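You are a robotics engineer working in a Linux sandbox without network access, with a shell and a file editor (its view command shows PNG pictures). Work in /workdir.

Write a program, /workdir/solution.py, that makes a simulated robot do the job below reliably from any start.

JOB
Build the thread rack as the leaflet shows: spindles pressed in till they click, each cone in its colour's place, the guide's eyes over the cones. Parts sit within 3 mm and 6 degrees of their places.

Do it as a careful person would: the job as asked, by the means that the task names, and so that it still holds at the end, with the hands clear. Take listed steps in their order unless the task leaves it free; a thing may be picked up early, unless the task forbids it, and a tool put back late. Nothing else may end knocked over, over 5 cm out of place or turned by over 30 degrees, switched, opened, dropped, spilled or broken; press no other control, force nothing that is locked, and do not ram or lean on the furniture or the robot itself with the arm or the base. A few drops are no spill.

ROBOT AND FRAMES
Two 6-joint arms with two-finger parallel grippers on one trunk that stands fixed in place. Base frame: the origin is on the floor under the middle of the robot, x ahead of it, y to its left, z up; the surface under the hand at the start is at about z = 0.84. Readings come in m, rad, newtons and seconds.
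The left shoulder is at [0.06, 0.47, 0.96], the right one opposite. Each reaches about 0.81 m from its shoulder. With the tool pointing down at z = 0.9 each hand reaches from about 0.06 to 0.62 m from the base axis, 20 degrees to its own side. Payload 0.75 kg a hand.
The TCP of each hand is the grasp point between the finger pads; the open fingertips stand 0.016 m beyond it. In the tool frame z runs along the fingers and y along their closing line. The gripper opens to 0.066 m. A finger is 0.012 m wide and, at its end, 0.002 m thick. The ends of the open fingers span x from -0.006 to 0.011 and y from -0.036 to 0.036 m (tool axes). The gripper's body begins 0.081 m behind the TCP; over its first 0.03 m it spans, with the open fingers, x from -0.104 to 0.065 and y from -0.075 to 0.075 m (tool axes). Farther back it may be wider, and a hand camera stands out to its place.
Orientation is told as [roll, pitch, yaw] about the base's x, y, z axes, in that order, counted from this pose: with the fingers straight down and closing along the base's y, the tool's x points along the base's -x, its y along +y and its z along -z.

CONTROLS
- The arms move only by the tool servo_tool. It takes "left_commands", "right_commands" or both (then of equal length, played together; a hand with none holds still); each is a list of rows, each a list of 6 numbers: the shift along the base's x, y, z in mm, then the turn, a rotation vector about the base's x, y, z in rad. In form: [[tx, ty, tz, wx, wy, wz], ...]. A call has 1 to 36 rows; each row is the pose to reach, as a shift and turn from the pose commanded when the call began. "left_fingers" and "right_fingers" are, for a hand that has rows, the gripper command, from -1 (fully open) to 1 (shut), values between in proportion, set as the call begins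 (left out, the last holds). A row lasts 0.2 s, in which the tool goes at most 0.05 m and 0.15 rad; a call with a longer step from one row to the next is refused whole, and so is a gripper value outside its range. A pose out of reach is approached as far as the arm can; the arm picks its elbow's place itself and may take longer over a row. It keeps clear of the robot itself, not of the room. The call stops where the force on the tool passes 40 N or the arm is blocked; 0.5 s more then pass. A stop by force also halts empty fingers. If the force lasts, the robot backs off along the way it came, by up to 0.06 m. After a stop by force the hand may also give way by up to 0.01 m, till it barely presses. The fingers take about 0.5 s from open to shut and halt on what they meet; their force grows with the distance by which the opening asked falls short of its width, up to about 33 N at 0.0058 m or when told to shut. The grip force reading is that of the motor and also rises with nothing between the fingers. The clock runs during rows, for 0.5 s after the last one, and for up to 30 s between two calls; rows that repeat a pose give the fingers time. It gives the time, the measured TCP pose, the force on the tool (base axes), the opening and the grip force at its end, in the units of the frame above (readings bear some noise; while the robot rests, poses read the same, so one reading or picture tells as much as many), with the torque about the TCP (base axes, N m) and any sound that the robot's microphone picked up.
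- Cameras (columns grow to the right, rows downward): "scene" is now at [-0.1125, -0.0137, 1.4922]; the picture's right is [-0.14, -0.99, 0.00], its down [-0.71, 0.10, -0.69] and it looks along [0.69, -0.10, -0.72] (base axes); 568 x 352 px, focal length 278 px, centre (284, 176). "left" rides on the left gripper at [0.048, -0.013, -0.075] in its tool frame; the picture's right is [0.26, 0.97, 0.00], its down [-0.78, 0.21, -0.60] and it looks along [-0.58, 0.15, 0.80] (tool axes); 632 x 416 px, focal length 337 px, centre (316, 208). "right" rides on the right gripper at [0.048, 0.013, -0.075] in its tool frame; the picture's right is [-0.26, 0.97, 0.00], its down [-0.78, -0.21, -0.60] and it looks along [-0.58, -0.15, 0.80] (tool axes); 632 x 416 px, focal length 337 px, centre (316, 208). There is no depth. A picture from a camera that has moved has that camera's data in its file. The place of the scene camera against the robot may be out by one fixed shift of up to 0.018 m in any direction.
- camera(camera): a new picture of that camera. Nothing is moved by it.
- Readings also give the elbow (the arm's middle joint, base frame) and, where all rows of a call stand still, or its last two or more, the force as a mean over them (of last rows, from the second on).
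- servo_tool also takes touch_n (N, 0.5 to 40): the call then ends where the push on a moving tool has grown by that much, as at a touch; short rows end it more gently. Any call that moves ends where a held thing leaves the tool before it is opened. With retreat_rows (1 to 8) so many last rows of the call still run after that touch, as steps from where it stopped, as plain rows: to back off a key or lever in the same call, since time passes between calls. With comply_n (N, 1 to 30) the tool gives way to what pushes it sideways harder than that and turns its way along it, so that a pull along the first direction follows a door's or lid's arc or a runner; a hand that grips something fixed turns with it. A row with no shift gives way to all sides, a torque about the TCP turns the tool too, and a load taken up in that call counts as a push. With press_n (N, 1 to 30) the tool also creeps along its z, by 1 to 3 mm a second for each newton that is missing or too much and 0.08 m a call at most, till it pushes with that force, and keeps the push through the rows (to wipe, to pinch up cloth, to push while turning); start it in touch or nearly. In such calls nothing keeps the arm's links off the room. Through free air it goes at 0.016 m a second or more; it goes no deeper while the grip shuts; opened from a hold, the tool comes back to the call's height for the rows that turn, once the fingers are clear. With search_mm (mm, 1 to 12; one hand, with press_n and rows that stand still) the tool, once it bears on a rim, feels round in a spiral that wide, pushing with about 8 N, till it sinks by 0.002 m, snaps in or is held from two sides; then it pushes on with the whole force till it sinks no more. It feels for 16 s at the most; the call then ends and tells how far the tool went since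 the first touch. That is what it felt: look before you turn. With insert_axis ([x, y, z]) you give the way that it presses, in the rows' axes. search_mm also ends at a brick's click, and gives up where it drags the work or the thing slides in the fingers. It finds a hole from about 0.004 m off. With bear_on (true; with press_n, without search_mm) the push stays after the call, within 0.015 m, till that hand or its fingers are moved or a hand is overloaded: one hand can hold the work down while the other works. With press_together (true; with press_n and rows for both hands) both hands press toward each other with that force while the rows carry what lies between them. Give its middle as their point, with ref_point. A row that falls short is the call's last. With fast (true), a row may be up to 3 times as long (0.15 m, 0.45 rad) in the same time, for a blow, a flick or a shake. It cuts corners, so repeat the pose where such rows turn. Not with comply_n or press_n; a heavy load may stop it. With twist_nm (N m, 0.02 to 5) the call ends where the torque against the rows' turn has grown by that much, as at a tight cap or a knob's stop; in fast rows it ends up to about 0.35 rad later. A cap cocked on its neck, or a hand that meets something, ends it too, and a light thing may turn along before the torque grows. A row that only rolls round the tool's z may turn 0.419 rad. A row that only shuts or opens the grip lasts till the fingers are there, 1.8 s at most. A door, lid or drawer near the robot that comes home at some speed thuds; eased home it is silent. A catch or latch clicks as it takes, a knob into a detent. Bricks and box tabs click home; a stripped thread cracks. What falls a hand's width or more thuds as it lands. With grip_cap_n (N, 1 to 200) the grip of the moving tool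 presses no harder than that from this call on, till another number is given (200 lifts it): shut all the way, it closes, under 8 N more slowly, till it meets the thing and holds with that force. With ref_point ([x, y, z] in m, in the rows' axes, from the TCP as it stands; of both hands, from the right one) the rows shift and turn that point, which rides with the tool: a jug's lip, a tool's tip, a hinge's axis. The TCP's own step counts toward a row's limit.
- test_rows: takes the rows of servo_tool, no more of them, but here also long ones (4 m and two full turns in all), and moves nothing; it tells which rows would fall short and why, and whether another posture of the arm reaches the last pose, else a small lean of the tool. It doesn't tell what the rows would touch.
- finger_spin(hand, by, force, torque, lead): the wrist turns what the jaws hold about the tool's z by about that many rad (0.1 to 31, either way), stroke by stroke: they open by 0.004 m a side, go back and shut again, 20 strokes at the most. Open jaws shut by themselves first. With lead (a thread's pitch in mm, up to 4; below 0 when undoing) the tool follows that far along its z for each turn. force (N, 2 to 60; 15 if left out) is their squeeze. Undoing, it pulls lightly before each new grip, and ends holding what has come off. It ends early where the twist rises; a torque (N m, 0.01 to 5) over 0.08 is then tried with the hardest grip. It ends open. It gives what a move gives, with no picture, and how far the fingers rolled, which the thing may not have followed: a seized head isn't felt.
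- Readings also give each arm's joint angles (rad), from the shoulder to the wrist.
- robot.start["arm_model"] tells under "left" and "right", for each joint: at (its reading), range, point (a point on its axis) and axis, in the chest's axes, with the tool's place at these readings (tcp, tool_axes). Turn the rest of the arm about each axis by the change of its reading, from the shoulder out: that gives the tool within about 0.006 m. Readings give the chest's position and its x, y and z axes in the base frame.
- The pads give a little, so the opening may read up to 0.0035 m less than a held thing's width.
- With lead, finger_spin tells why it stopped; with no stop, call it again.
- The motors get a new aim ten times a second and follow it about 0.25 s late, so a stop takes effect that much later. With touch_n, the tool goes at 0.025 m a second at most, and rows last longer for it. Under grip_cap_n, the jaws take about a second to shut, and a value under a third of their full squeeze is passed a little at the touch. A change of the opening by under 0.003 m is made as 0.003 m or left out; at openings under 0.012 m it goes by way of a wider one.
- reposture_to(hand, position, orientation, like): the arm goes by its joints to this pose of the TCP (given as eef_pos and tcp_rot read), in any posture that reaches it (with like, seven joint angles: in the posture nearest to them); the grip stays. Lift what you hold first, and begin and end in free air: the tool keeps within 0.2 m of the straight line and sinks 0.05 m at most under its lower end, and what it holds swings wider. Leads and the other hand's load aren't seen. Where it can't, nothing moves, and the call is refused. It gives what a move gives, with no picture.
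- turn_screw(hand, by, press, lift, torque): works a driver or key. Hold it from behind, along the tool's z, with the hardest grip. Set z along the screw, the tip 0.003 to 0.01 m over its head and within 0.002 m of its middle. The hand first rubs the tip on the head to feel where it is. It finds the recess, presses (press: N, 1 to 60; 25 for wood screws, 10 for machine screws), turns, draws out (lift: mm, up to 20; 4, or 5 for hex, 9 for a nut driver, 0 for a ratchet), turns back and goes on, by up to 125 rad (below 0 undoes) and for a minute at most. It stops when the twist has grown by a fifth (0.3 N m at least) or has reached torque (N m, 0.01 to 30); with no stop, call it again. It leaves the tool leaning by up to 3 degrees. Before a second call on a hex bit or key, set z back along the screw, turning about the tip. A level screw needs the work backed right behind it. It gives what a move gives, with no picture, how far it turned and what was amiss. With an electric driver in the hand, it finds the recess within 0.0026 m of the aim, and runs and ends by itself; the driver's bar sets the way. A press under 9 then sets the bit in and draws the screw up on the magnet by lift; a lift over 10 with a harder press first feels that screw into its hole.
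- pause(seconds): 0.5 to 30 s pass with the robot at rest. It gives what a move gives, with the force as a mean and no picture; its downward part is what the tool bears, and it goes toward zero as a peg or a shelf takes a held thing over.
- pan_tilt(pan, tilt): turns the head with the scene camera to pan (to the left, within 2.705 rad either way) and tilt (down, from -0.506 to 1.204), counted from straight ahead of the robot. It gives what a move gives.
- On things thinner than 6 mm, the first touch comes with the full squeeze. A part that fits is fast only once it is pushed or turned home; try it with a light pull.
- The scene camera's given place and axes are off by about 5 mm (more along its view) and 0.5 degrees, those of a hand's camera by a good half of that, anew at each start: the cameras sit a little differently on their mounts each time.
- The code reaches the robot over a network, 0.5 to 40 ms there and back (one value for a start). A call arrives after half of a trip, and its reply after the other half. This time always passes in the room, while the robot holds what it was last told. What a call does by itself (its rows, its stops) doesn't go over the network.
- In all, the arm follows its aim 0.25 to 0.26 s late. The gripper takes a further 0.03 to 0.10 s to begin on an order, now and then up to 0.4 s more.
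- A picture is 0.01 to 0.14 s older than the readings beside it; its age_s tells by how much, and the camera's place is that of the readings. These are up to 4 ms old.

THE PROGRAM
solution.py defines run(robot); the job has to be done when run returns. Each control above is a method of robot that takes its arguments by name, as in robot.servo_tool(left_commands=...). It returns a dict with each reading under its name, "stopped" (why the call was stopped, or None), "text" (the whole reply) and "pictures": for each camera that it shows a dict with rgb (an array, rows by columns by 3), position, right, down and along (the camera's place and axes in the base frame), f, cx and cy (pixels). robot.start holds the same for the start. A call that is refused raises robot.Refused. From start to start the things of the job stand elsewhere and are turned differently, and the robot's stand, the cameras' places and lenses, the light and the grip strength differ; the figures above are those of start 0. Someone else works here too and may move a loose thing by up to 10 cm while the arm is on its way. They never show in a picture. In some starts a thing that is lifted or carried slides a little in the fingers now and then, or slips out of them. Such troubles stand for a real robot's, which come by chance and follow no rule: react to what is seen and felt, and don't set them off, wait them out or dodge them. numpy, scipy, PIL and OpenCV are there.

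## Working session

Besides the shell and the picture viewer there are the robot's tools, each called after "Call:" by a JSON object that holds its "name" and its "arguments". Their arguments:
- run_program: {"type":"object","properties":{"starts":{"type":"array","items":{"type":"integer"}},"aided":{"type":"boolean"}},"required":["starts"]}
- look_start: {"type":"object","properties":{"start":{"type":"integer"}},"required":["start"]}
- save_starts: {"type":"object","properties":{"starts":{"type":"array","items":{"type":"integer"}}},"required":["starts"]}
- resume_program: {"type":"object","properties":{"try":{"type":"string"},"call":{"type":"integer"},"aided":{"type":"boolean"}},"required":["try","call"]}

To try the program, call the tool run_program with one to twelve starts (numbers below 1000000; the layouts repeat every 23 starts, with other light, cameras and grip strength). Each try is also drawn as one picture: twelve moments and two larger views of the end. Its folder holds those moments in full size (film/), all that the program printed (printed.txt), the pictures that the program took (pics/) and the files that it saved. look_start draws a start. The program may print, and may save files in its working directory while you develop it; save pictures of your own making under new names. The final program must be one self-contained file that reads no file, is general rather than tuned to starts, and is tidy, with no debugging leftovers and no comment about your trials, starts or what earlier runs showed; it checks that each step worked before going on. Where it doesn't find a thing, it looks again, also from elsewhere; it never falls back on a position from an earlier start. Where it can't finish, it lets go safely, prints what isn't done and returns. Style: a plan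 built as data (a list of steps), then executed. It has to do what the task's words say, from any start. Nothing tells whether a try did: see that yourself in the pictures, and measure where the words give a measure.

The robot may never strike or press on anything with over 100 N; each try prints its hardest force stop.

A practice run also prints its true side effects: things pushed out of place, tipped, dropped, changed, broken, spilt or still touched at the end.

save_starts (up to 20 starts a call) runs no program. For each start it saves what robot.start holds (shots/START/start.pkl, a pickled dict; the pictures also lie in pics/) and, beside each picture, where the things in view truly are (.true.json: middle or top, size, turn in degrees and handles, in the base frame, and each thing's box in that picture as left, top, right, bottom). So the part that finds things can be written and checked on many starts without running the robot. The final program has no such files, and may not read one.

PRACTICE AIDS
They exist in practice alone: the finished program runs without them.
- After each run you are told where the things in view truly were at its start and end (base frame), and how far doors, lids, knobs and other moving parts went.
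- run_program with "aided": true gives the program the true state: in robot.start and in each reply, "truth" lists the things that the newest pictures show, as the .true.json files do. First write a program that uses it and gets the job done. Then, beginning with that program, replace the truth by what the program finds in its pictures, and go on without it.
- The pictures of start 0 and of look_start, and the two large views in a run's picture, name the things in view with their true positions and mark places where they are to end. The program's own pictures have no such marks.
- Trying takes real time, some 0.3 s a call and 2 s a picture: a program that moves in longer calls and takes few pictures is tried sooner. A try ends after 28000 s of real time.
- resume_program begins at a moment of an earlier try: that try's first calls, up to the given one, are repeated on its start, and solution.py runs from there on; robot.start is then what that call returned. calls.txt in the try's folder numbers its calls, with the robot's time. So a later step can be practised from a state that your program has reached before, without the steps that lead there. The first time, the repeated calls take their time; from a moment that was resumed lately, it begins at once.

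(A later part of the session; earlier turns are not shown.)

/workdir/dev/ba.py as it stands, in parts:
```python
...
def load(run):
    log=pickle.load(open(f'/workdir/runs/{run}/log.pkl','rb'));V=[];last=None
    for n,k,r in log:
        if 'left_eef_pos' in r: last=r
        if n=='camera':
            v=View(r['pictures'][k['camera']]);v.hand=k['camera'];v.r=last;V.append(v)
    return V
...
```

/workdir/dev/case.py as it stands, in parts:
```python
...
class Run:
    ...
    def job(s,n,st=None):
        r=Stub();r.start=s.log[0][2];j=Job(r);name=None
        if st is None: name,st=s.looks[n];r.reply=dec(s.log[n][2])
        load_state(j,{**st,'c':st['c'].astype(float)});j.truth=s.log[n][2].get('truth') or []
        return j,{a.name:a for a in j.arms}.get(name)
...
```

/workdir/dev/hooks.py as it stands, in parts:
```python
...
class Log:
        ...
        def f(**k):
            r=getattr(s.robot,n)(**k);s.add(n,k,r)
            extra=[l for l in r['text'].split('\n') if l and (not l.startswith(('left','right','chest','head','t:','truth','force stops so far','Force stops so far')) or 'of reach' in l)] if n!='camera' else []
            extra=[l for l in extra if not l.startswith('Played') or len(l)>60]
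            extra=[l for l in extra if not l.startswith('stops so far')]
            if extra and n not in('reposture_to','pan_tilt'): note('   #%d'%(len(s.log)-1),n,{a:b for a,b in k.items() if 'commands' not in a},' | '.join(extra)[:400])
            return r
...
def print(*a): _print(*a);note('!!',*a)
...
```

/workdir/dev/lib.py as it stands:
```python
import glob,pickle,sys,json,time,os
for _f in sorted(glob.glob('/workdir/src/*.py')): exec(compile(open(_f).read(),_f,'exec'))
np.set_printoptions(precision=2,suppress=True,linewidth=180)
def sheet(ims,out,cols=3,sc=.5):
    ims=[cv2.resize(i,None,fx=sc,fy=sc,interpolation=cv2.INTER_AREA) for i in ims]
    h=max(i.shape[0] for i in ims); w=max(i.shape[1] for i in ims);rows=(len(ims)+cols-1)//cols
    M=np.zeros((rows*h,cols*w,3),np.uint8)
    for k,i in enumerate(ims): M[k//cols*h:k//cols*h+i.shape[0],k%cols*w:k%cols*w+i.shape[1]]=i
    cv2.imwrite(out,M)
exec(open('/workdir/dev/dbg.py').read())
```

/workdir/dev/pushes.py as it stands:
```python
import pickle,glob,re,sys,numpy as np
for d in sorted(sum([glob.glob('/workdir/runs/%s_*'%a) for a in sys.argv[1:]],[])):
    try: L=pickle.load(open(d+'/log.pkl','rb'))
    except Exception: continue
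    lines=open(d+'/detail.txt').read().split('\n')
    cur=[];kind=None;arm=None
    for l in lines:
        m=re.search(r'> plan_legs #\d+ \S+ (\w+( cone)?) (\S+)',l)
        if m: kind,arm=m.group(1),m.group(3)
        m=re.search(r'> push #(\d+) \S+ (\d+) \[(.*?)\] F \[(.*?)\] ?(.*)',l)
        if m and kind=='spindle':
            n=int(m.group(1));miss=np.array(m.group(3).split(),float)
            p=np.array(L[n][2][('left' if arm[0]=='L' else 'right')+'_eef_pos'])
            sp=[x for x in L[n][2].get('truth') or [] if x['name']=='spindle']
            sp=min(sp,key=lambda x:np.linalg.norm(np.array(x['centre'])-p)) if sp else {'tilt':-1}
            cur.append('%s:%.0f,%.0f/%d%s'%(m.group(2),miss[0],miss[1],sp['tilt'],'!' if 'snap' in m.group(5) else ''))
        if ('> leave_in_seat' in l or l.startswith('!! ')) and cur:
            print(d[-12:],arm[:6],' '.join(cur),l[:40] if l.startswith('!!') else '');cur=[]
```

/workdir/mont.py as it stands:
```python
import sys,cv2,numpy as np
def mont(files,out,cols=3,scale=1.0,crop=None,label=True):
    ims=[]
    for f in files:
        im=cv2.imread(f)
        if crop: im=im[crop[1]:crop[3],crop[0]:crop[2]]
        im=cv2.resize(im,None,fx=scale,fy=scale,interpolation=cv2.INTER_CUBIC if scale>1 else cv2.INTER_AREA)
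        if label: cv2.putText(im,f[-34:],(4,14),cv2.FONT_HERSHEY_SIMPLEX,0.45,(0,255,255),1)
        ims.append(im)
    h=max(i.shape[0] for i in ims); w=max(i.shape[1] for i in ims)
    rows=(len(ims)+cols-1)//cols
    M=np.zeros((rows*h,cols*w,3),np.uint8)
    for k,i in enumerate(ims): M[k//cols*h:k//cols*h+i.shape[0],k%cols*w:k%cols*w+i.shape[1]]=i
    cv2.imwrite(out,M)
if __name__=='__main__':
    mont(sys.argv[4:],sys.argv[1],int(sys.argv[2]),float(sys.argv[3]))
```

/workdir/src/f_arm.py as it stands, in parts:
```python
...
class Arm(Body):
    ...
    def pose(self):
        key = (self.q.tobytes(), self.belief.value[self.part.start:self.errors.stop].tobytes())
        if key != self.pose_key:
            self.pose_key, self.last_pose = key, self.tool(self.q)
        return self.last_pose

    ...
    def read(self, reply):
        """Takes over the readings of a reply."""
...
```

Call:
{"name": "run_program", "arguments": {"starts": [119,82,96,86,60,77,71,61,64,74,66,98], "aided": true}}

```text
start 119: the program ran to its end; ended at 315 s after 157 calls; force stops 0; side effects: none; picture: runs/037_start119/film.png
truly, at the start (base frame, m): cone pad middle [0.365, 0.328, 0.855], turned -100.0 degrees; cone holder middle [0.414, -0.122, 0.869], turned -67.0 degrees; cone pad middle [0.461, 0.243, 0.855], turned -91.0 degrees; cone holder middle [0.541, -0.191, 0.869], turned 147.0 degrees; cone pad middle [0.54, 0.404, 0.844], turned -98.0 degrees; cone holder middle [0.65, -0.168, 0.869], turned 34.0 degrees; cone of thread middle [0.605, -0.27, 0.904], turned -90.0 degrees; cone of thread middle [0.441, -0.292, 0.904], turned 2.0 degrees; cone of thread middle [0.51, -0.27, 0.904], turned -90.0 degrees; square mast middle [0.56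, 0.335, 0.951], turned -90.0 degrees; thread guide middle [0.42, 0.047, 0.862], turned -116.0 degrees; spindle middle [0.415, 0.19, 0.896], turned -90.0 degrees; spindle middle [0.51, 0.19, 0.896], turned -90.0 degrees; spindle middle [0.605, 0.19, 0.896], turned -90.0 degrees; thread kit board middle [0.51, 0.01, 0.86], turned -90.0 degrees; thread rack base middle [0.575, 0.01, 0.873], turned -90.0 degrees
truly, at the end (base frame, m): cone pad middle [0.365, 0.328, 0.855], turned -100.0 degrees; cone holder middle [0.414, -0.122, 0.869], turned -67.0 degrees; cone pad middle [0.461, 0.243, 0.855], turned -91.0 degrees; cone holder middle [0.541, -0.191, 0.869], turned 147.0 degrees; cone pad middle [0.54, 0.404, 0.844], turned -98.0 degrees; cone holder middle [0.65, -0.168, 0.869], turned 34.0 degrees; cone of thread middle [0.605, -0.27, 0.904], turned -90.0 degrees; cone of thread middle [0.441, -0.292, 0.904], turned 2.0 degrees; cone of thread middle [0.51, -0.27, 0.904], turned -90.0 degrees; square mast middle [0.56, 0.335, 0.951], turned -90.0 degrees; thread guide middle [0.42, 0.047, 0.862], turned -116.0 degrees; spindle middle [0.552, -0.074, 0.899], turned 164.0 degrees; spindle middle [0.552, 0.011, 0.899], turned -164.0 degrees; spindle middle [0.553, 0.096, 0.899], turned -101.0 degrees; locker 14 door middle [0.468, -1.007, 1.531], turned to 0.0 degrees (shut 0.0, open 100.0)
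truly, parts that move: locker 14 door turns from 0 (shut) to 100 (open) degrees: 0 at the start, 0 to 0 on the way, 0 at the end
calls 158 pics 40 t 314.9 real 890

start 82: the program ran to its end; ended at 410 s after 179 calls; force stops 0; side effects: none; picture: runs/037_start82/film.png
truly, at the start (base frame, m): cone pad middle [0.368, 0.303, 0.844], turned -176.0 degrees; cone holder middle [0.335, -0.305, 0.869], turned -70.0 degrees; cone pad middle [0.358, 0.211, 0.855], turned -168.0 degrees; cone holder middle [0.402, -0.252, 0.869], turned 25.0 degrees; cone pad middle [0.51, 0.099, 0.855], turned -142.0 degrees; cone holder middle [0.578, -0.341, 0.869], turned 171.0 degrees; cone of thread middle [0.555, -0.42, 0.904], turned -90.0 degrees; cone of thread middle [0.354, -0.587, 0.862], turned 180.0 degrees; cone of thread middle [0.324, -0.397, 0.904], turned -165.0 degrees; square mast middle [0.51, 0.185, 0.951], turned -90.0 degrees; thread guide middle [0.363, -0.111, 0.862], turned -104.0 degrees; spindle middle [0.365, 0.04, 0.896], turned -90.0 degrees; spindle middle [0.46, 0.04, 0.896], turned -90.0 degrees; spindle middle [0.555, 0.04, 0.896], turned -90.0 degrees; thread kit board middle [0.46, -0.14, 0.86], turned -90.0 degrees; thread rack base middle [0.525, -0.14, 0.873], turned -90.0 degrees
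truly, at the end (base frame, m): cone pad middle [0.368, 0.303, 0.844], turned -176.0 degrees; cone holder middle [0.335, -0.305, 0.869], turned -70.0 degrees; cone pad middle [0.358, 0.211, 0.855], turned -168.0 degrees; cone holder middle [0.402, -0.252, 0.869], turned 25.0 degrees; cone pad middle [0.51, 0.099, 0.855], turned -142.0 degrees; cone holder middle [0.578, -0.341, 0.869], turned 171.0 degrees; cone of thread middle [0.555, -0.42, 0.904], turned -90.0 degrees; cone of thread middle [0.354, -0.587, 0.862], turned 180.0 degrees; cone of thread middle [0.324, -0.397, 0.904], turned -165.0 degrees; square mast middle [0.51, 0.185, 0.951], turned -90.0 degrees; thread guide middle [0.363, -0.111, 0.862], turned -104.0 degrees; spindle middle [0.503, -0.225, 0.899], turned -10.0 degrees; spindle middle [0.503, -0.14, 0.899], turned 140.0 degrees; spindle middle [0.503, -0.055, 0.899], turned -107.0 degrees
calls 180 pics 45 t 409.6 real 1209

start 96: the program ran to its end; ended at 314 s after 160 calls; force stops 0; side effects: none; picture: runs/037_start96/film.png
truly, at the start (base frame, m): cone pad middle [0.365, 0.328, 0.855], turned -100.0 degrees; cone holder middle [0.414, -0.122, 0.869], turned -67.0 degrees; cone pad middle [0.461, 0.243, 0.855], turned -91.0 degrees; cone holder middle [0.541, -0.191, 0.869], turned 147.0 degrees; cone pad middle [0.54, 0.404, 0.844], turned -98.0 degrees; cone holder middle [0.65, -0.168, 0.869], turned 33.0 degrees; cone of thread middle [0.605, -0.27, 0.904], turned -90.0 degrees; cone of thread middle [0.441, -0.292, 0.904], turned 2.0 degrees; cone of thread middle [0.51, -0.27, 0.904], turned -90.0 degrees; square mast middle [0.56, 0.335, 0.951], turned -90.0 degrees; thread guide middle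 [0.42, 0.047, 0.862], turned -116.0 degrees; spindle middle [0.415, 0.19, 0.896], turned -90.0 degrees; spindle middle [0.51, 0.19, 0.896], turned -90.0 degrees; spindle middle [0.605, 0.19, 0.896], turned -90.0 degrees; thread kit board middle [0.51, 0.01, 0.86], turned -90.0 degrees; thread rack base middle [0.575, 0.01, 0.873], turned -90.0 degrees
truly, at the end (base frame, m): cone pad middle [0.365, 0.328, 0.855], turned -100.0 degrees; cone holder middle [0.414, -0.122, 0.869], turned -67.0 degrees; cone pad middle [0.461, 0.243, 0.855], turned -91.0 degrees; cone holder middle [0.541, -0.191, 0.869], turned 147.0 degrees; cone pad middle [0.54, 0.404, 0.844], turned -98.0 degrees; cone holder middle [0.65, -0.168, 0.869], turned 34.0 degrees; cone of thread middle [0.605, -0.27, 0.904], turned -90.0 degrees; cone of thread middle [0.441, -0.292, 0.904], turned 2.0 degrees; cone of thread middle [0.51, -0.27, 0.904], turned -90.0 degrees; square mast middle [0.56, 0.335, 0.951], turned -90.0 degrees; thread guide middle [0.432, 0.019, 0.862], turned -118.0 degrees; spindle middle [0.552, -0.074, 0.899], turned 163.0 degrees; spindle middle [0.553, 0.011, 0.899], turned -141.0 degrees; spindle middle [0.553, 0.096, 0.899], turned -97.0 degrees
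calls 161 pics 40 t 314.1 real 845

start 86: the program ran to its end; ended at 330 s after 163 calls; force stops 0; side effects: none; picture: runs/037_start86/film.png
truly, at the start (base frame, m): cone pad middle [0.583, 0.124, 0.855], turned -10.0 degrees; cone holder middle [0.515, -0.303, 0.869], turned -97.0 degrees; cone pad middle [0.582, 0.222, 0.855], turned 163.0 degrees; cone holder middle [0.356, -0.311, 0.869], turned -166.0 degrees; cone pad middle [0.441, 0.244, 0.85], turned -16.0 degrees; cone holder middle [0.586, -0.311, 0.869], turned -62.0 degrees; cone of thread middle [0.555, -0.42, 0.904], turned -90.0 degrees; cone of thread middle [0.449, -0.583, 0.863], turned -1.0 degrees; cone of thread middle [0.411, -0.425, 0.904], turned -42.0 degrees; square mast middle [0.51, 0.185, 0.951], turned -90.0 degrees; thread guide middle [0.374, -0.14, 0.862], turned -90.0 degrees; spindle middle [0.365, 0.04, 0.896], turned -90.0 degrees; spindle middle [0.46, 0.04, 0.896], turned -90.0 degrees; spindle middle [0.555, 0.04, 0.896], turned -90.0 degrees; thread kit board middle [0.46, -0.14, 0.86], turned -90.0 degrees; thread rack base middle [0.525, -0.14, 0.873], turned -90.0 degrees
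truly, at the end (base frame, m): cone pad middle [0.583, 0.124, 0.855], turned -10.0 degrees; cone holder middle [0.515, -0.303, 0.869], turned -97.0 degrees; cone pad middle [0.582, 0.222, 0.855], turned 163.0 degrees; cone holder middle [0.356, -0.311, 0.869], turned -166.0 degrees; cone pad middle [0.441, 0.244, 0.85], turned -16.0 degrees; cone holder middle [0.586, -0.311, 0.869], turned -62.0 degrees; cone of thread middle [0.555, -0.42, 0.904], turned -90.0 degrees; cone of thread middle [0.449, -0.583, 0.863], turned -1.0 degrees; cone of thread middle [0.411, -0.425, 0.904], turned -42.0 degrees; square mast middle [0.51, 0.185, 0.951], turned -90.0 degrees; thread guide middle [0.374, -0.14, 0.862], turned -90.0 degrees; spindle middle [0.503, -0.225, 0.899], turned -150.0 degrees; spindle middle [0.503, -0.14, 0.899], turned -141.0 degrees; spindle middle [0.502, -0.055, 0.899], turned -106.0 degrees
calls 164 pics 40 t 329.6 real 803

start 60: the program ran to its end; ended at 423 s after 165 calls; force stops 0; side effects: none; picture: runs/037_start60/film.png
truly, at the start (base frame, m): cone pad middle [0.499, 0.237, 0.855], turned 14.0 degrees; cone holder middle [0.419, -0.196, 0.869], turned -11.0 degrees; cone pad middle [0.502, 0.352, 0.844], turned 98.0 degrees; cone holder middle [0.361, -0.176, 0.869], turned -96.0 degrees; cone pad middle [0.38, 0.288, 0.855], turned 132.0 degrees; cone holder middle [0.477, -0.217, 0.869], turned 175.0 degrees; cone of thread middle [0.405, -0.398, 0.904], turned -31.0 degrees; cone of thread middle [0.428, -0.309, 0.904], turned 99.0 degrees; cone of thread middle [0.51, -0.32, 0.904], turned -90.0 degrees; square mast middle [0.56, 0.285, 0.951], turned -90.0 degrees; thread guide middle [0.424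, -0.04, 0.862], turned -90.0 degrees; spindle middle [0.415, 0.14, 0.896], turned -90.0 degrees; spindle middle [0.51, 0.14, 0.896], turned -90.0 degrees; spindle middle [0.605, 0.14, 0.896], turned -90.0 degrees; thread kit board middle [0.51, -0.04, 0.86], turned -90.0 degrees; thread rack base middle [0.575, -0.04, 0.873], turned -90.0 degrees
truly, at the end (base frame, m): cone pad middle [0.499, 0.237, 0.855], turned 14.0 degrees; cone holder middle [0.419, -0.196, 0.869], turned -11.0 degrees; cone pad middle [0.502, 0.352, 0.844], turned 98.0 degrees; cone holder middle [0.361, -0.176, 0.869], turned -96.0 degrees; cone pad middle [0.38, 0.288, 0.855], turned 132.0 degrees; cone holder middle [0.477, -0.217, 0.869], turned 175.0 degrees; cone of thread middle [0.405, -0.398, 0.904], turned -31.0 degrees; cone of thread middle [0.428, -0.309, 0.904], turned 99.0 degrees; cone of thread middle [0.51, -0.32, 0.904], turned -90.0 degrees; square mast middle [0.56, 0.285, 0.951], turned -90.0 degrees; thread guide middle [0.424, -0.04, 0.862], turned -90.0 degrees; spindle middle [0.553, -0.124, 0.899], turned -147.0 degrees; spindle middle [0.553, -0.039, 0.899], turned 165.0 degrees; spindle middle [0.553, 0.046, 0.899], turned -104.0 degrees
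calls 166 pics 40 t 423.2 real 1275

start 77: the program ran to its end; ended at 377 s after 207 calls; force stops 0; side effects: none; picture: runs/037_start77/film.png
truly, at the start (base frame, m): cone pad middle [0.4, 0.246, 0.855], turned -156.0 degrees; cone holder middle [0.494, -0.251, 0.869], turned -162.0 degrees; cone pad middle [0.591, 0.358, 0.844], turned -147.0 degrees; cone holder middle [0.371, -0.174, 0.869], turned 19.0 degrees; cone pad middle [0.662, 0.222, 0.855], turned 132.0 degrees; cone holder middle [0.623, -0.211, 0.869], turned -29.0 degrees; cone of thread middle [0.605, -0.32, 0.904], turned -90.0 degrees; cone of thread middle [0.383, -0.321, 0.904], turned -107.0 degrees; cone of thread middle [0.406, -0.48, 0.862], turned -157.0 degrees; square mast middle [0.56, 0.285, 0.951], turned -90.0 degrees; thread guide middle [0.424, -0.04, 0.862], turned -90.0 degrees; spindle middle [0.415, 0.14, 0.896], turned -90.0 degrees; spindle middle [0.51, 0.14, 0.896], turned -90.0 degrees; spindle middle [0.605, 0.14, 0.896], turned -90.0 degrees; thread kit board middle [0.51, -0.04, 0.86], turned -90.0 degrees; thread rack base middle [0.575, -0.04, 0.873], turned -90.0 degrees
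truly, at the end (base frame, m): cone pad middle [0.4, 0.246, 0.855], turned -156.0 degrees; cone holder middle [0.494, -0.251, 0.869], turned -162.0 degrees; cone pad middle [0.591, 0.358, 0.844], turned -147.0 degrees; cone holder middle [0.371, -0.174, 0.869], turned 20.0 degrees; cone pad middle [0.662, 0.222, 0.855], turned 132.0 degrees; cone holder middle [0.623, -0.211, 0.869], turned -29.0 degrees; cone of thread middle [0.605, -0.32, 0.904], turned -90.0 degrees; cone of thread middle [0.383, -0.321, 0.904], turned -107.0 degrees; cone of thread middle [0.406, -0.48, 0.862], turned -157.0 degrees; square mast middle [0.56, 0.285, 0.951], turned -90.0 degrees; thread guide middle [0.424, -0.04, 0.862], turned -90.0 degrees; spindle middle [0.553, -0.125, 0.899], turned -146.0 degrees; spindle middle [0.553, -0.04, 0.899], turned -153.0 degrees; spindle middle [0.553, 0.045, 0.899], turned -106.0 degrees
calls 208 pics 48 t 376.7 real 1019

start 71: the program ran to its end; ended at 352 s after 159 calls; force stops 0; side effects: none; picture: runs/037_start71/film.png
truly, at the start (base frame, m): cone pad middle [0.461, 0.111, 0.855], turned 117.0 degrees; cone holder middle [0.39, -0.353, 0.869], turned -2.0 degrees; cone pad middle [0.543, 0.266, 0.844], turned -25.0 degrees; cone holder middle [0.479, -0.3, 0.869], turned -10.0 degrees; cone pad middle [0.358, 0.156, 0.855], turned 153.0 degrees; cone holder middle [0.575, -0.33, 0.869], turned 135.0 degrees; cone of thread middle [0.605, -0.42, 0.904], turned -90.0 degrees; cone of thread middle [0.374, -0.459, 0.904], turned 167.0 degrees; cone of thread middle [0.51, -0.42, 0.904], turned -90.0 degrees; square mast middle [0.56, 0.185, 0.951], turned -90.0 degrees; thread guide middle [0.424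, -0.14, 0.862], turned -90.0 degrees; spindle middle [0.415, 0.04, 0.896], turned -90.0 degrees; spindle middle [0.51, 0.04, 0.896], turned -90.0 degrees; spindle middle [0.605, 0.04, 0.896], turned -90.0 degrees; thread kit board middle [0.51, -0.14, 0.86], turned -90.0 degrees; thread rack base middle [0.575, -0.14, 0.873], turned -90.0 degrees
truly, at the end (base frame, m): cone pad middle [0.461, 0.111, 0.855], turned 117.0 degrees; cone holder middle [0.39, -0.353, 0.869], turned -2.0 degrees; cone pad middle [0.543, 0.266, 0.844], turned -25.0 degrees; cone holder middle [0.479, -0.3, 0.869], turned -10.0 degrees; cone pad middle [0.358, 0.156, 0.855], turned 153.0 degrees; cone holder middle [0.575, -0.33, 0.869], turned 135.0 degrees; cone of thread middle [0.605, -0.42, 0.904], turned -90.0 degrees; cone of thread middle [0.374, -0.459, 0.904], turned 167.0 degrees; cone of thread middle [0.51, -0.42, 0.904], turned -90.0 degrees; square mast middle [0.56, 0.185, 0.951], turned -90.0 degrees; thread guide middle [0.424, -0.14, 0.862], turned -90.0 degrees; spindle middle [0.553, -0.225, 0.899], turned 112.0 degrees; spindle middle [0.553, -0.14, 0.899], turned -150.0 degrees; spindle middle [0.553, -0.055, 0.899], turned -133.0 degrees
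calls 160 pics 40 t 351.6 real 1002

start 61: the program ran to its end; ended at 381 s after 181 calls; force stops 0; side effects: none; picture: runs/037_start61/film.png
truly, at the start (base frame, m): cone pad middle [0.41, 0.157, 0.855], turned 74.0 degrees; cone holder middle [0.294, -0.3, 0.864], turned 71.0 degrees; cone pad middle [0.454, 0.277, 0.853], turned 72.0 degrees; cone holder middle [0.478, -0.255, 0.869], turned 135.0 degrees; cone pad middle [0.592, 0.263, 0.855], turned 61.0 degrees; cone holder middle [0.396, -0.24, 0.869], turned -89.0 degrees; cone of thread middle [0.555, -0.37, 0.904], turned -90.0 degrees; cone of thread middle [0.387, -0.33, 0.904], turned -173.0 degrees; cone of thread middle [0.46, -0.37, 0.904], turned -90.0 degrees; square mast middle [0.51, 0.235, 0.951], turned -90.0 degrees; thread guide middle [0.374, -0.09, 0.862], turned -90.0 degrees; spindle middle [0.365, 0.09, 0.896], turned -90.0 degrees; spindle middle [0.46, 0.09, 0.896], turned -90.0 degrees; spindle middle [0.555, 0.09, 0.896], turned -90.0 degrees; thread kit board middle [0.46, -0.09, 0.86], turned -90.0 degrees; thread rack base middle [0.525, -0.09, 0.873], turned -90.0 degrees
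truly, at the end (base frame, m): cone pad middle [0.41, 0.157, 0.855], turned 74.0 degrees; cone holder middle [0.294, -0.3, 0.864], turned 71.0 degrees; cone pad middle [0.454, 0.277, 0.853], turned 72.0 degrees; cone holder middle [0.478, -0.255, 0.869], turned 135.0 degrees; cone pad middle [0.592, 0.263, 0.855], turned 61.0 degrees; cone holder middle [0.396, -0.24, 0.869], turned -89.0 degrees; cone of thread middle [0.555, -0.37, 0.904], turned -90.0 degrees; cone of thread middle [0.387, -0.33, 0.904], turned -173.0 degrees; cone of thread middle [0.46, -0.37, 0.904], turned -90.0 degrees; square mast middle [0.51, 0.235, 0.951], turned -90.0 degrees; thread guide middle [0.374, -0.09, 0.862], turned -90.0 degrees; spindle middle [0.503, -0.175, 0.899], turned -116.0 degrees; spindle middle [0.503, -0.09, 0.899], turned -153.0 degrees; spindle middle [0.503, -0.005, 0.899], turned -112.0 degrees
calls 182 pics 43 t 381.1 real 1164

start 64: the program ran to its end; ended at 455 s after 170 calls; force stops 0; side effects: none; picture: runs/037_start64/film.png
truly, at the start (base frame, m): cone pad middle [0.327, 0.207, 0.855], turned -98.0 degrees; cone holder middle [0.319, -0.236, 0.869], turned -2.0 degrees; cone pad middle [0.409, 0.267, 0.855], turned -28.0 degrees; cone holder middle [0.42, -0.27, 0.869], turned -104.0 degrees; cone pad middle [0.594, 0.167, 0.855], turned 69.0 degrees; cone holder middle [0.58, -0.273, 0.869], turned -168.0 degrees; cone of thread middle [0.555, -0.37, 0.904], turned -90.0 degrees; cone of thread middle [0.379, -0.428, 0.904], turned -123.0 degrees; cone of thread middle [0.342, -0.344, 0.904], turned -88.0 degrees; square mast middle [0.51, 0.235, 0.951], turned -90.0 degrees; thread guide middle [0.374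, -0.09, 0.862], turned -90.0 degrees; spindle middle [0.365, 0.09, 0.896], turned -90.0 degrees; spindle middle [0.46, 0.09, 0.896], turned -90.0 degrees; spindle middle [0.555, 0.09, 0.896], turned -90.0 degrees; thread kit board middle [0.46, -0.09, 0.86], turned -90.0 degrees; thread rack base middle [0.525, -0.09, 0.873], turned -90.0 degrees
truly, at the end (base frame, m): cone pad middle [0.327, 0.207, 0.855], turned -98.0 degrees; cone holder middle [0.319, -0.236, 0.869], turned -2.0 degrees; cone pad middle [0.409, 0.267, 0.855], turned -28.0 degrees; cone holder middle [0.42, -0.27, 0.869], turned -104.0 degrees; cone pad middle [0.594, 0.167, 0.855], turned 69.0 degrees; cone holder middle [0.58, -0.273, 0.869], turned -168.0 degrees; cone of thread middle [0.555, -0.37, 0.904], turned -90.0 degrees; cone of thread middle [0.379, -0.428, 0.904], turned -123.0 degrees; cone of thread middle [0.342, -0.344, 0.904], turned -88.0 degrees; square mast middle [0.51, 0.235, 0.951], turned -90.0 degrees; thread guide middle [0.374, -0.09, 0.862], turned -90.0 degrees; spindle middle [0.503, -0.175, 0.899], turned -27.0 degrees; spindle middle [0.503, -0.09, 0.899], turned -152.0 degrees; spindle middle [0.503, -0.005, 0.899], turned -112.0 degrees
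calls 171 pics 40 t 454.8 real 1366

start 74: the program ran to its end; ended at 323 s after 160 calls; force stops 0; side effects: none; picture: runs/037_start74/film.png
truly, at the start (base frame, m): cone pad middle [0.402, 0.228, 0.855], turned -126.0 degrees; cone holder middle [0.325, -0.241, 0.869], turned 83.0 degrees; cone pad middle [0.515, 0.149, 0.855], turned 145.0 degrees; cone holder middle [0.437, -0.269, 0.869], turned 11.0 degrees; cone pad middle [0.561, 0.307, 0.844], turned 30.0 degrees; cone holder middle [0.583, -0.267, 0.869], turned -90.0 degrees; cone of thread middle [0.555, -0.37, 0.904], turned -90.0 degrees; cone of thread middle [0.384, -0.337, 0.904], turned -93.0 degrees; cone of thread middle [0.46, -0.37, 0.904], turned -90.0 degrees; square mast middle [0.51, 0.235, 0.951], turned -90.0 degrees; thread guide middle [0.374, -0.09, 0.862], turned -90.0 degrees; spindle middle [0.365, 0.09, 0.896], turned -90.0 degrees; spindle middle [0.46, 0.09, 0.896], turned -90.0 degrees; spindle middle [0.555, 0.09, 0.896], turned -90.0 degrees; thread kit board middle [0.46, -0.09, 0.86], turned -90.0 degrees; thread rack base middle [0.525, -0.09, 0.873], turned -90.0 degrees
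truly, at the end (base frame, m): cone pad middle [0.402, 0.228, 0.855], turned -126.0 degrees; cone holder middle [0.325, -0.241, 0.869], turned 83.0 degrees; cone pad middle [0.515, 0.149, 0.855], turned 145.0 degrees; cone holder middle [0.437, -0.269, 0.869], turned 11.0 degrees; cone pad middle [0.561, 0.307, 0.844], turned 30.0 degrees; cone holder middle [0.583, -0.267, 0.869], turned -90.0 degrees; cone of thread middle [0.555, -0.37, 0.904], turned -90.0 degrees; cone of thread middle [0.384, -0.337, 0.904], turned -93.0 degrees; cone of thread middle [0.46, -0.37, 0.904], turned -90.0 degrees; square mast middle [0.51, 0.235, 0.951], turned -90.0 degrees; thread guide middle [0.374, -0.09, 0.862], turned -90.0 degrees; spindle middle [0.503, -0.175, 0.899], turned -119.0 degrees; spindle middle [0.503, -0.09, 0.899], turned -152.0 degrees; spindle middle [0.503, -0.005, 0.899], turned -84.0 degrees
calls 161 pics 40 t 322.6 real 808

start 66: the program ran to its end; ended at 371 s after 152 calls; force stops 0; side effects: none; picture: runs/037_start66/film.png
truly, at the start (base frame, m): cone pad middle [0.577, 0.374, 0.844], turned 68.0 degrees; cone holder middle [0.414, -0.201, 0.869], turned 55.0 degrees; cone pad middle [0.362, 0.254, 0.855], turned -3.0 degrees; cone holder middle [0.511, -0.24, 0.869], turned -62.0 degrees; cone pad middle [0.612, 0.257, 0.855], turned 99.0 degrees; cone holder middle [0.65, -0.228, 0.869], turned 93.0 degrees; cone of thread middle [0.605, -0.32, 0.904], turned -90.0 degrees; cone of thread middle [0.388, -0.286, 0.904], turned 20.0 degrees; cone of thread middle [0.407, -0.493, 0.862], turned -158.0 degrees; square mast middle [0.56, 0.285, 0.951], turned -90.0 degrees; thread guide middle [0.424,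 -0.04, 0.862], turned -90.0 degrees; spindle middle [0.415, 0.14, 0.896], turned -90.0 degrees; spindle middle [0.51, 0.14, 0.896], turned -90.0 degrees; spindle middle [0.605, 0.14, 0.896], turned -90.0 degrees; thread kit board middle [0.51, -0.04, 0.86], turned -90.0 degrees; thread rack base middle [0.575, -0.04, 0.873], turned -90.0 degrees
truly, at the end (base frame, m): cone pad middle [0.577, 0.374, 0.844], turned 68.0 degrees; cone holder middle [0.414, -0.201, 0.869], turned 55.0 degrees; cone pad middle [0.362, 0.254, 0.855], turned -3.0 degrees; cone holder middle [0.511, -0.24, 0.869], turned -62.0 degrees; cone pad middle [0.612, 0.257, 0.855], turned 99.0 degrees; cone holder middle [0.65, -0.228, 0.869], turned 93.0 degrees; cone of thread middle [0.605, -0.32, 0.904], turned -90.0 degrees; cone of thread middle [0.388, -0.286, 0.904], turned 20.0 degrees; cone of thread middle [0.407, -0.493, 0.862], turned -158.0 degrees; square mast middle [0.56, 0.285, 0.951], turned -90.0 degrees; thread guide middle [0.424, -0.04, 0.862], turned -90.0 degrees; spindle middle [0.553, -0.125, 0.899], turned -178.0 degrees; spindle middle [0.553, -0.04, 0.899], turned -163.0 degrees; spindle middle [0.553, 0.045, 0.899], turned -103.0 degrees
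calls 153 pics 40 t 370.8 real 1066

start 98: the program ran to its end; ended at 518 s after 182 calls; force stops 0; side effects: none; picture: runs/037_start98/film.png
truly, at the start (base frame, m): cone pad middle [0.33, 0.185, 0.855], turned 132.0 degrees; cone holder middle [0.403, -0.267, 0.869], turned -94.0 degrees; cone pad middle [0.416, 0.251, 0.855], turned -73.0 degrees; cone holder middle [0.296, -0.24, 0.864], turned -165.0 degrees; cone pad middle [0.643, 0.212, 0.844], turned -150.0 degrees; cone holder middle [0.58, -0.3, 0.869], turned 104.0 degrees; cone of thread middle [0.555, -0.37, 0.904], turned -90.0 degrees; cone of thread middle [0.304, -0.523, 0.862], turned 1.0 degrees; cone of thread middle [0.407, -0.442, 0.904], turned 27.0 degrees; square mast middle [0.51, 0.235, 0.951], turned -90.0 degrees; thread guide middle [0.374, -0.09, 0.862], turned -90.0 degrees; spindle middle [0.365, 0.09, 0.896], turned -90.0 degrees; spindle middle [0.46, 0.09, 0.896], turned -90.0 degrees; spindle middle [0.555, 0.09, 0.896], turned -90.0 degrees; thread kit board middle [0.46, -0.09, 0.86], turned -90.0 degrees; thread rack base middle [0.525, -0.09, 0.873], turned -90.0 degrees
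truly, at the end (base frame, m): cone pad middle [0.33, 0.185, 0.855], turned 132.0 degrees; cone holder middle [0.403, -0.267, 0.869], turned -94.0 degrees; cone pad middle [0.416, 0.251, 0.855], turned -73.0 degrees; cone holder middle [0.296, -0.24, 0.864], turned -164.0 degrees; cone pad middle [0.643, 0.212, 0.844], turned -150.0 degrees; cone holder middle [0.58, -0.3, 0.869], turned 104.0 degrees; cone of thread middle [0.555, -0.37, 0.904], turned -90.0 degrees; cone of thread middle [0.304, -0.523, 0.862], turned 1.0 degrees; cone of thread middle [0.407, -0.442, 0.904], turned 26.0 degrees; square mast middle [0.51, 0.235, 0.951], turned -90.0 degrees; thread guide middle [0.374, -0.09, 0.862], turned -90.0 degrees; spindle middle [0.503, -0.175, 0.899], turned -117.0 degrees; spindle middle [0.503, -0.09, 0.899], turned -152.0 degrees; spindle middle [0.503, -0.005, 0.899], turned -83.0 degrees
calls 183 pics 43 t 517.8 real 1566
```

```bash
cd /workdir; python3 dev/pushes.py 037 | cut -c1-170; grep "!! " runs/037*/detail.txt | grep -v calls; ./ov.py 037_start77 | cut -c1-250
```

```text
037_start119 L51/54 8:-2,2/5 11:-0,0/0! 4:-1,1/0! 
037_start119 L45/36 8:-1,1/0 11:-0,1/0! 4:-0,1/0! 
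037_start119 L40/36 8:-0,0/0 11:-0,0/0! 4:-0,0/0! 
/037_start60 R44/36 8:0,0/0 11:-0,-0/0 14:-0,-0/0 17:-0,0/0 20:-0,-0/1 23:-1,-0/1! 4:-1,0/0! 
/037_start60 L45/36 8:-2,2/7 11:-1,1/6 14:-0,1/2! 4:0,0/1! 
/037_start60 L38/36 8:-1,1/2 11:-0,0/0! 4:-0,0/0! 
/037_start61 R45/36 8:-1,0/1 11:-0,-0/0! 4:-0,0/0! 
/037_start61 R46/36 8:-0,-1/0 11:0,-0/0 14:-0,-0/1 17:-0,-0/0! 4:-0,-0/0! 
/037_start61 L40/36 8:-1,1/2 11:0,-0/0! 4:-0,-0/0! 
/037_start64 R46/36 8:0,-1/1 11:0,-1/1 14:0,-1/0 17:0,-0/0! 4:0,-0/0! 
/037_start64 R43/36 8:-0,-0/0 11:-0,-0/0 14:-0,-0/0 17:-0,-0/0! 4:-0,-0/0! 
/037_start64 L40/36 8:0,0/1 11:0,0/0 14:-0,0/0 17:-0,0/0! 4:-0,0/0! 
/037_start66 R44/36 8:0,-0/0! 4:0,-0/0! 
/037_start66 L45/36 8:-1,1/1 11:0,-0/0 14:-1,2/4 17:-0,0/0! 4:-0,0/0! 
/037_start66 L40/36 8:-1,0/1 11:-0,0/1 14:-0,0/0! 4:-0,0/0! 
/037_start71 R38/36 8:-0,-0/1 11:-0,0/0! 4:-0,0/0! 
/037_start71 R45/36 8:0,-0/0 11:0,0/0 14:0,0/0 17:0,-0/0! 4:-0,-0/0! 
/037_start71 L46/36 8:-1,1/1 11:1,0/0! 4:-0,0/0! 
/037_start74 R44/36 8:-0,-0/0 11:-0,-0/0! 4:-0,-0/0! 
/037_start74 R45/36 8:0,-0/1 11:0,-0/1 14:-0,-0/1 17:-0,-0/1 20:-0,-0/1! 4:-0,-0/0! 
/037_start74 L45/36 8:-2,1/2 11:-0,0/1 14:-1,1/1! 4:-0,0/0! 
/037_start77 R44/36 8:1,-0/0! 4:0,-0/0! 
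/037_start77 L46/36 8:-0,0/1 11:-0,-0/0 14:-1,0/1! 4:-0,0/0! 
/037_start77 L40/36 8:0,-0/0 11:0,-0/0 14:-0,-0/0 17:-0,0/1 20:-0,-0/1! 4:-0,-0/0! 
/037_start82 R45/36 8:1,-1/0! 4:1,-1/0! 
/037_start82 R45/36 8:0,0/1 11:-0,-0/1 14:0,0/1 17:0,0/0! 4:0,0/0! 
/037_start82 L40/36 8:-1,1/1 11:-1,1/0! 4:-0,1/0! 
/037_start86 R40/36 8:-0,-0/0 11:0,-0/1 14:0,-0/0! 4:0,-0/0! 
/037_start86 R45/36 8:0,-0/0 11:0,-0/1 14:0,0/1 17:0,-0/0! 4:0,-0/0! 
/037_start86 L40/36 8:-1,0/0! 4:-1,0/0! 
/037_start96 L50/54 8:-2,3/4 11:-1,1/0! 4:-1,1/0! 
/037_start96 L45/36 8:-0,-0/0 11:-0,0/0! 4:-0,0/0! 
/037_start96 L44/36 8:-1,0/1 11:-1,0/1 14:-1,0/1 17:-0,0/1! 4:-0,0/1! 
/037_start98 R45/36 8:-0,-0/0 11:-0,-0/0 14:-0,-0/0 17:-0,-1/0 20:0,-0/0! 4:-0,-0/0! 
/037_start98 R45/36 8:-0,-0/0 11:-0,0/0! 4:-0,0/0! 
/037_start98 L44/36 8:-0,1/2 11:-1,1/2 14:-1,1/2 17:-1,0/2 20:-0,0/1! 4:-0,0/0! 
## 037_start77
   26 surveyed +26/8 search
   96 spindle right +70/14 R45/36 rf3mm0.76 rf1mm0.75 8s
  138 spindle middle +42/11 L45/36 rf1mm0.72 14s
  204 spindle left +66/14 L40/36 rf6mm0.70 rf1mm0.73 20s
  end [!! calls 208 pics 48 t 376.7 real 1019]
```

```bash
cd /workdir; mkdir -p bak/src037; cp src/*.py bak/src037/; ./ov.py 034_start64 | cut -c1-220; python3 - <<'E'
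import pickle,numpy as np
L=pickle.load(open('/workdir/runs/034_start64/log.pkl','rb'))
last=None
for i,(n,k,r) in enumerate(L):
    pads=[(tuple(x['centre']),x['tilt']) for x in r.get('truth') or [] if x['name']=='cone pad' and abs(x['centre'][0]-0.503)<0.03 and abs(x['centre'][1]+0.09)<0.11 and x['centre'][2]<0.9]
    if last is None: last={}
    for c,t in pads:
        key=round((c[1]+0.09)/0.085)
        if key not in last or np.abs(np.array(c)-last[key][0]).max()>0.0015 or abs(t-last[key][1])>2:
            print(i,n,key,c,t,np.round(r.get('left_eef_pos',0),3),np.round(r.get('right_eef_pos',0),3),r.get('t'));last[key]=(c,t)
E
```

```text
## 034_start64
   20 surveyed +20/6
   71 spindle right +51/11 R55/54 rf1mm0.85 rf1mm0.67 rf1mm0.77 20s
  118 spindle middle +47/11 L45/72 17s
  162 spindle left +44/11 L40/36 rf1mm0.80 rf1mm0.69 17s
  218 pad right +56/11 L30/5
  271 pad middle +53/11 L30/5 rf1mm0.91
  322 pad left +51/11 L30/5 rf1mm0.84
  374 holder left +52/11 R30/21
  419 holder middle +45/11 R30/21
  463 holder right +44/11 R30/21
  516 red cone +53/11 R50/62 rf1mm0.94 rf1mm0.90
  564 yellow cone +48/11 R50/62
  609 blue cone +45/11 R50/62 rf1mm0.91
  674 mast socket +65/15 L70/90 L69/90 hand_o
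  728 guide socket +54/11 R50/13 [-0. -0.3 -0. ]
  end [!! The thread rack is built.] [!! calls 731 pics 165 t 1677.3 real 6892]
211 servo_tool -1 (0.503, -0.175, 0.895) 0 [ 0.351 -0.13   1.028] [ 0.501 -0.182  0.904] 614.7
212 servo_tool -1 (0.502, -0.175, 0.887) 1 [ 0.351 -0.13   1.028] [ 0.5   -0.182  0.896] 615.5
213 servo_tool -1 (0.502, -0.175, 0.881) 1 [ 0.351 -0.13   1.028] [ 0.5   -0.182  0.89 ] 616.2
214 servo_tool -1 (0.502, -0.175, 0.875) 1 [ 0.351 -0.13   1.027] [ 0.5   -0.182  0.884] 617.0
215 servo_tool -1 (0.502, -0.175, 0.873) 0 [ 0.351 -0.13   1.027] [ 0.5   -0.182  0.883] 618.5
264 servo_tool 0 (0.503, -0.089, 0.894) 1 [ 0.494 -0.083  0.9  ] [ 0.46  -0.238  1.037] 742.8
265 servo_tool 0 (0.502, -0.09, 0.887) 1 [ 0.494 -0.084  0.894] [ 0.46  -0.238  1.037] 743.5
266 servo_tool 0 (0.503, -0.091, 0.885) 1 [ 0.494 -0.085  0.892] [ 0.46  -0.238  1.037] 744.3
267 servo_tool 0 (0.503, -0.09, 0.878) 1 [ 0.495 -0.084  0.884] [ 0.46  -0.238  1.037] 745.0
268 servo_tool 0 (0.503, -0.09, 0.873) 0 [ 0.495 -0.084  0.883] [ 0.46  -0.238  1.037] 746.6
315 servo_tool 1 (0.503, -0.005, 0.894) 2 [ 0.497 -0.     0.904] [ 0.477 -0.154  1.034] 849.6
316 servo_tool 1 (0.503, -0.005, 0.89) 2 [ 0.497 -0.     0.899] [ 0.477 -0.154  1.034] 850.3
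317 servo_tool 1 (0.503, -0.004, 0.881) 2 [0.497 0.    0.891] [ 0.477 -0.154  1.034] 851.1
318 servo_tool 1 (0.503, -0.005, 0.875) 2 [ 0.497 -0.     0.885] [ 0.477 -0.154  1.034] 851.8
319 servo_tool -1 (0.495, -0.182, 0.875) 0 [ 0.498 -0.     0.884] [ 0.477 -0.154  1.034] 853.4
319 servo_tool 1 (0.503, -0.005, 0.873) 0 [ 0.498 -0.     0.884] [ 0.477 -0.154  1.034] 853.4
322 camera -1 (0.494, -0.184, 0.875) 0 0 0 None
323 camera -1 (0.496, -0.186, 0.875) 3 0 0 None
608 camera -1 (0.495, -0.188, 0.875) 2 0 0 None
633 servo_tool -1 (0.496, -0.189, 0.873) 0 [ 0.374 -0.058  1.067] [ 0.376 -0.117  1.167] 1497.8
642 servo_tool -1 (0.498, -0.191, 0.873) 0 [ 0.322 -0.057  1.088] [ 0.38  -0.067  1.149] 1513.1
648 servo_tool -1 (0.5, -0.192, 0.873) 0 [ 0.422 -0.023  0.982] [ 0.566 -0.093  1.08 ] 1529.5
656 servo_tool -1 (0.502, -0.192, 0.873) 0 [ 0.422 -0.022  0.982] [ 0.566 -0.096  1.065] 1539.1
669 servo_tool -1 (0.504, -0.193, 0.873) 0 [ 0.423 -0.022  0.983] [ 0.566 -0.094  1.039] 1550.9
676 servo_tool -1 (0.506, -0.193, 0.873) 0 [0.521 0.512 1.208] [ 0.563 -0.147  1.062] 1566.1
679 servo_tool -1 (0.508, -0.193, 0.873) 0 [0.354 0.661 1.293] [ 0.379 -0.161  0.937] 1579.0
683 servo_tool -1 (0.51, -0.192, 0.873) 0 [0.354 0.661 1.292] [ 0.387 -0.092  0.89 ] 1588.0
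695 servo_tool -1 (0.513, -0.192, 0.873) 0 [0.353 0.661 1.292] [ 0.558 -0.092  1.112] 1607.9
698 servo_tool -1 (0.515, -0.191, 0.873) 0 [0.59  0.084 1.134] [ 0.56  -0.092  1.112] 1617.3
705 servo_tool -1 (0.517, -0.189, 0.873) 0 [0.59  0.082 1.135] [ 0.56  -0.095  1.102] 1635.7
717 camera -1 (0.519, -0.188, 0.873) 0 0 0 None
724 servo_tool -1 (0.52, -0.186, 0.873) 0 [0.589 0.081 1.133] [ 0.56  -0.094  1.076] 1658.7
729 servo_tool -1 (0.522, -0.184, 0.873) 0 [0.411 0.48  1.291] [ 0.517 -0.096  1.116] 1672.0
```

```bash
cd /workdir; export OMP_NUM_THREADS=1 OPENBLAS_NUM_THREADS=1; cat > dev/v15.py <<'E'
exec(open('/workdir/dev/case.py').read())
R=Run('034_start64')
for n in sorted(R.looks):
    if 300<n<470:
        j,arm=R.job(n);m=[k for k in sorted(R.looks) if k>n][0];j2,_=R.job(m)
        l=[x for x in open(R.d+'/detail.txt') if x.startswith('#%d look'%n)][0]
        import re
        print(n,arm and arm.name,re.findall(r'pad\d+/\d+\[.*?\]',l),[(np.round(j2.belief.value[t.part][:3]*1000,1)) for t in j2.things if t.name=='pad' and t.mounted and t.pose[1,3]<-0.15])
E
cd dev; python3 v15.py | cut -c1-200; cd ..;  python3 - <<'E'
exec(open('mont.py').read().split("if __name__")[0])
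import glob
fs=[f for f in sorted(glob.glob('runs/034_start64/o0*.jpg')) if 420<int(f[-8:-4])<450]
print(fs)
mont(['runs/034_start64/o0322.jpg']+fs[-4:-1],'v/a.png',2,0.7)
E
```

```text
308 left ['pad81/83[3 3 0]', 'pad64/51[3 3 0]', 'pad60/87[2 2 0]'] [array([-0.3,  0.5, -0.2])]
309 right ['pad91/119[3 3 0]', 'pad98/30[3 3 0]', 'pad82/71[2 2 0]'] [array([-0.3,  0.5, -0.2])]
321 right ['pad93/118[3 3 0]', 'pad22/30[9 11 -2]', 'pad89/101[2 2 1]'] [array([-0.3,  0.5, -0.2])]
322 left ['pad81/119[2 3 0]', 'pad25/22[11 12 -2]', 'pad88/102[2 3 0]'] [array([-0.3,  0.5, -0.2])]
323 None ['pad90/48[2 2 0]', 'pad37/50[9 14 -2]', 'pad93/17[1 3 0]'] [array([-0.3,  0.5, -0.2])]
328 right [] [array([-0.3,  0.5, -0.2])]
330 right [] [array([-0.3,  0.5, -0.2])]
339 right [] [array([-0.3,  0.5, -0.2])]
346 right ['pad90/15[2 3 0]', 'pad91/16[1 3 1]'] [array([-0.3,  0.5, -0.2])]
347 left ['pad91/86[2 3 1]', 'pad34/63[10 14 -2]', 'pad87/112[1 3 1]'] [array([-0.3,  0.4, -0.2])]
352 left ['pad91/83[2 3 1]', 'pad41/68[10 14 1]', 'pad91/110[1 3 1]'] [array([0. , 0.4, 2.7])]
362 right ['pad93/25[2 3 1]', 'pad77/21[1 3 1]'] [array([-0. ,  0.4,  2.7])]
363 left ['pad93/81[2 3 1]', 'pad44/71[10 14 1]', 'pad87/111[1 3 1]'] [array([-0.2,  0.3,  2.9])]
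373 left ['pad96/71[2 2 1]', 'pad38/15[11 13 1]', 'pad84/90[1 3 1]'] [array([-0.2,  0.3,  2.8])]
374 right ['pad90/62[2 2 1]', 'pad91/89[1 3 1]'] [array([-0.2,  0.3,  2.8])]
375 None ['pad94/14[1 3 1]'] [array([-0.2,  0.3,  2.8])]
377 right [] [array([-0.1,  0.3,  2.8])]
379 right [] [array([-0.2,  0.3,  2.8])]
387 right [] [array([-0.2,  0.3,  2.8])]
390 right ['pad21/76[11 13 1]'] [array([-0.2,  0.3,  2.8])]
391 left ['pad91/115[2 2 1]', 'pad36/79[11 13 1]', 'pad89/95[2 3 1]'] [array([-0.2,  0. ,  2.8])]
395 left ['pad89/116[2 2 1]', 'pad46/42[10 13 3]', 'pad90/94[2 3 1]'] [array([-0.5, -0.3,  4.6])]
406 right ['pad81/20[2 2 1]', 'pad34/81[7 10 12]', 'pad82/15[2 3 1]'] [array([-3.7, -4.3, 13. ])]
407 left ['pad90/115[2 2 1]', 'pad91/94[2 3 1]'] [array([-3.7, -4.3, 13. ])]
418 left ['pad92/91[3 2 1]', 'pad39/33[7 9 11]', 'pad90/94[2 3 1]'] [array([-3.7, -4.6, 12.4])]
419 right ['pad86/91[3 2 0]', 'pad26/95[7 9 11]', 'pad88/50[2 3 1]'] [array([-3.6, -4.7, 12.4])]
420 None ['pad33/43[7 9 11]', 'pad94/39[2 3 1]'] [array([-3.6, -4.9, 12.1])]
422 right ['pad16/102[7 9 11]'] [array([-3.6, -4.8, 12.1])]
424 right [] [array([-3.6, -4.9, 12.1])]
432 right ['pad27/24[7 9 10]'] [array([-3.6, -5. , 11.8])]
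435 right ['pad91/49[3 2 0]', 'pad39/15[7 9 10]'] [array([-3.6, -5. , 11.7])]
436 left ['pad94/96[3 2 0]', 'pad63/107[5 9 7]', 'pad91/98[2 3 0]'] [array([-5.6, -4.5,  8.6])]
440 left ['pad94/96[3 2 0]', 'pad67/105[4 9 7]', 'pad89/100[2 3 0]'] [array([-6.1, -4.5,  8.5])]
451 right ['pad89/32[3 2 0]', 'pad32/23[4 9 7]'] [array([-6.1, -4.7,  8.3])]
452 left ['pad93/96[3 2 0]', 'pad67/96[4 9 7]', 'pad92/98[2 3 0]'] [array([-6.2, -4.9,  8.1])]
462 left ['pad93/92[3 2 0]', 'pad58/78[5 9 7]', 'pad94/96[2 3 0]'] [array([-6.3, -4.9,  8.1])]
463 right ['pad86/58[3 2 0]', 'pad24/66[5 9 7]'] [array([-6.3, -4.9,  8.1])]
464 None ['pad60/26[5 9 7]', 'pad91/38[2 3 0]'] [array([-6.3, -5. ,  8. ])]
468 right [] [array([-6.3, -5. ,  8. ])]
['runs/034_start64/o0422.jpg', 'runs/034_start64/o0424.jpg', 'runs/034_start64/o0432.jpg', 'runs/034_start64/o0435.jpg', 'runs/034_start64/o0436.jpg', 'runs/034_start64/o0440.jpg']
```

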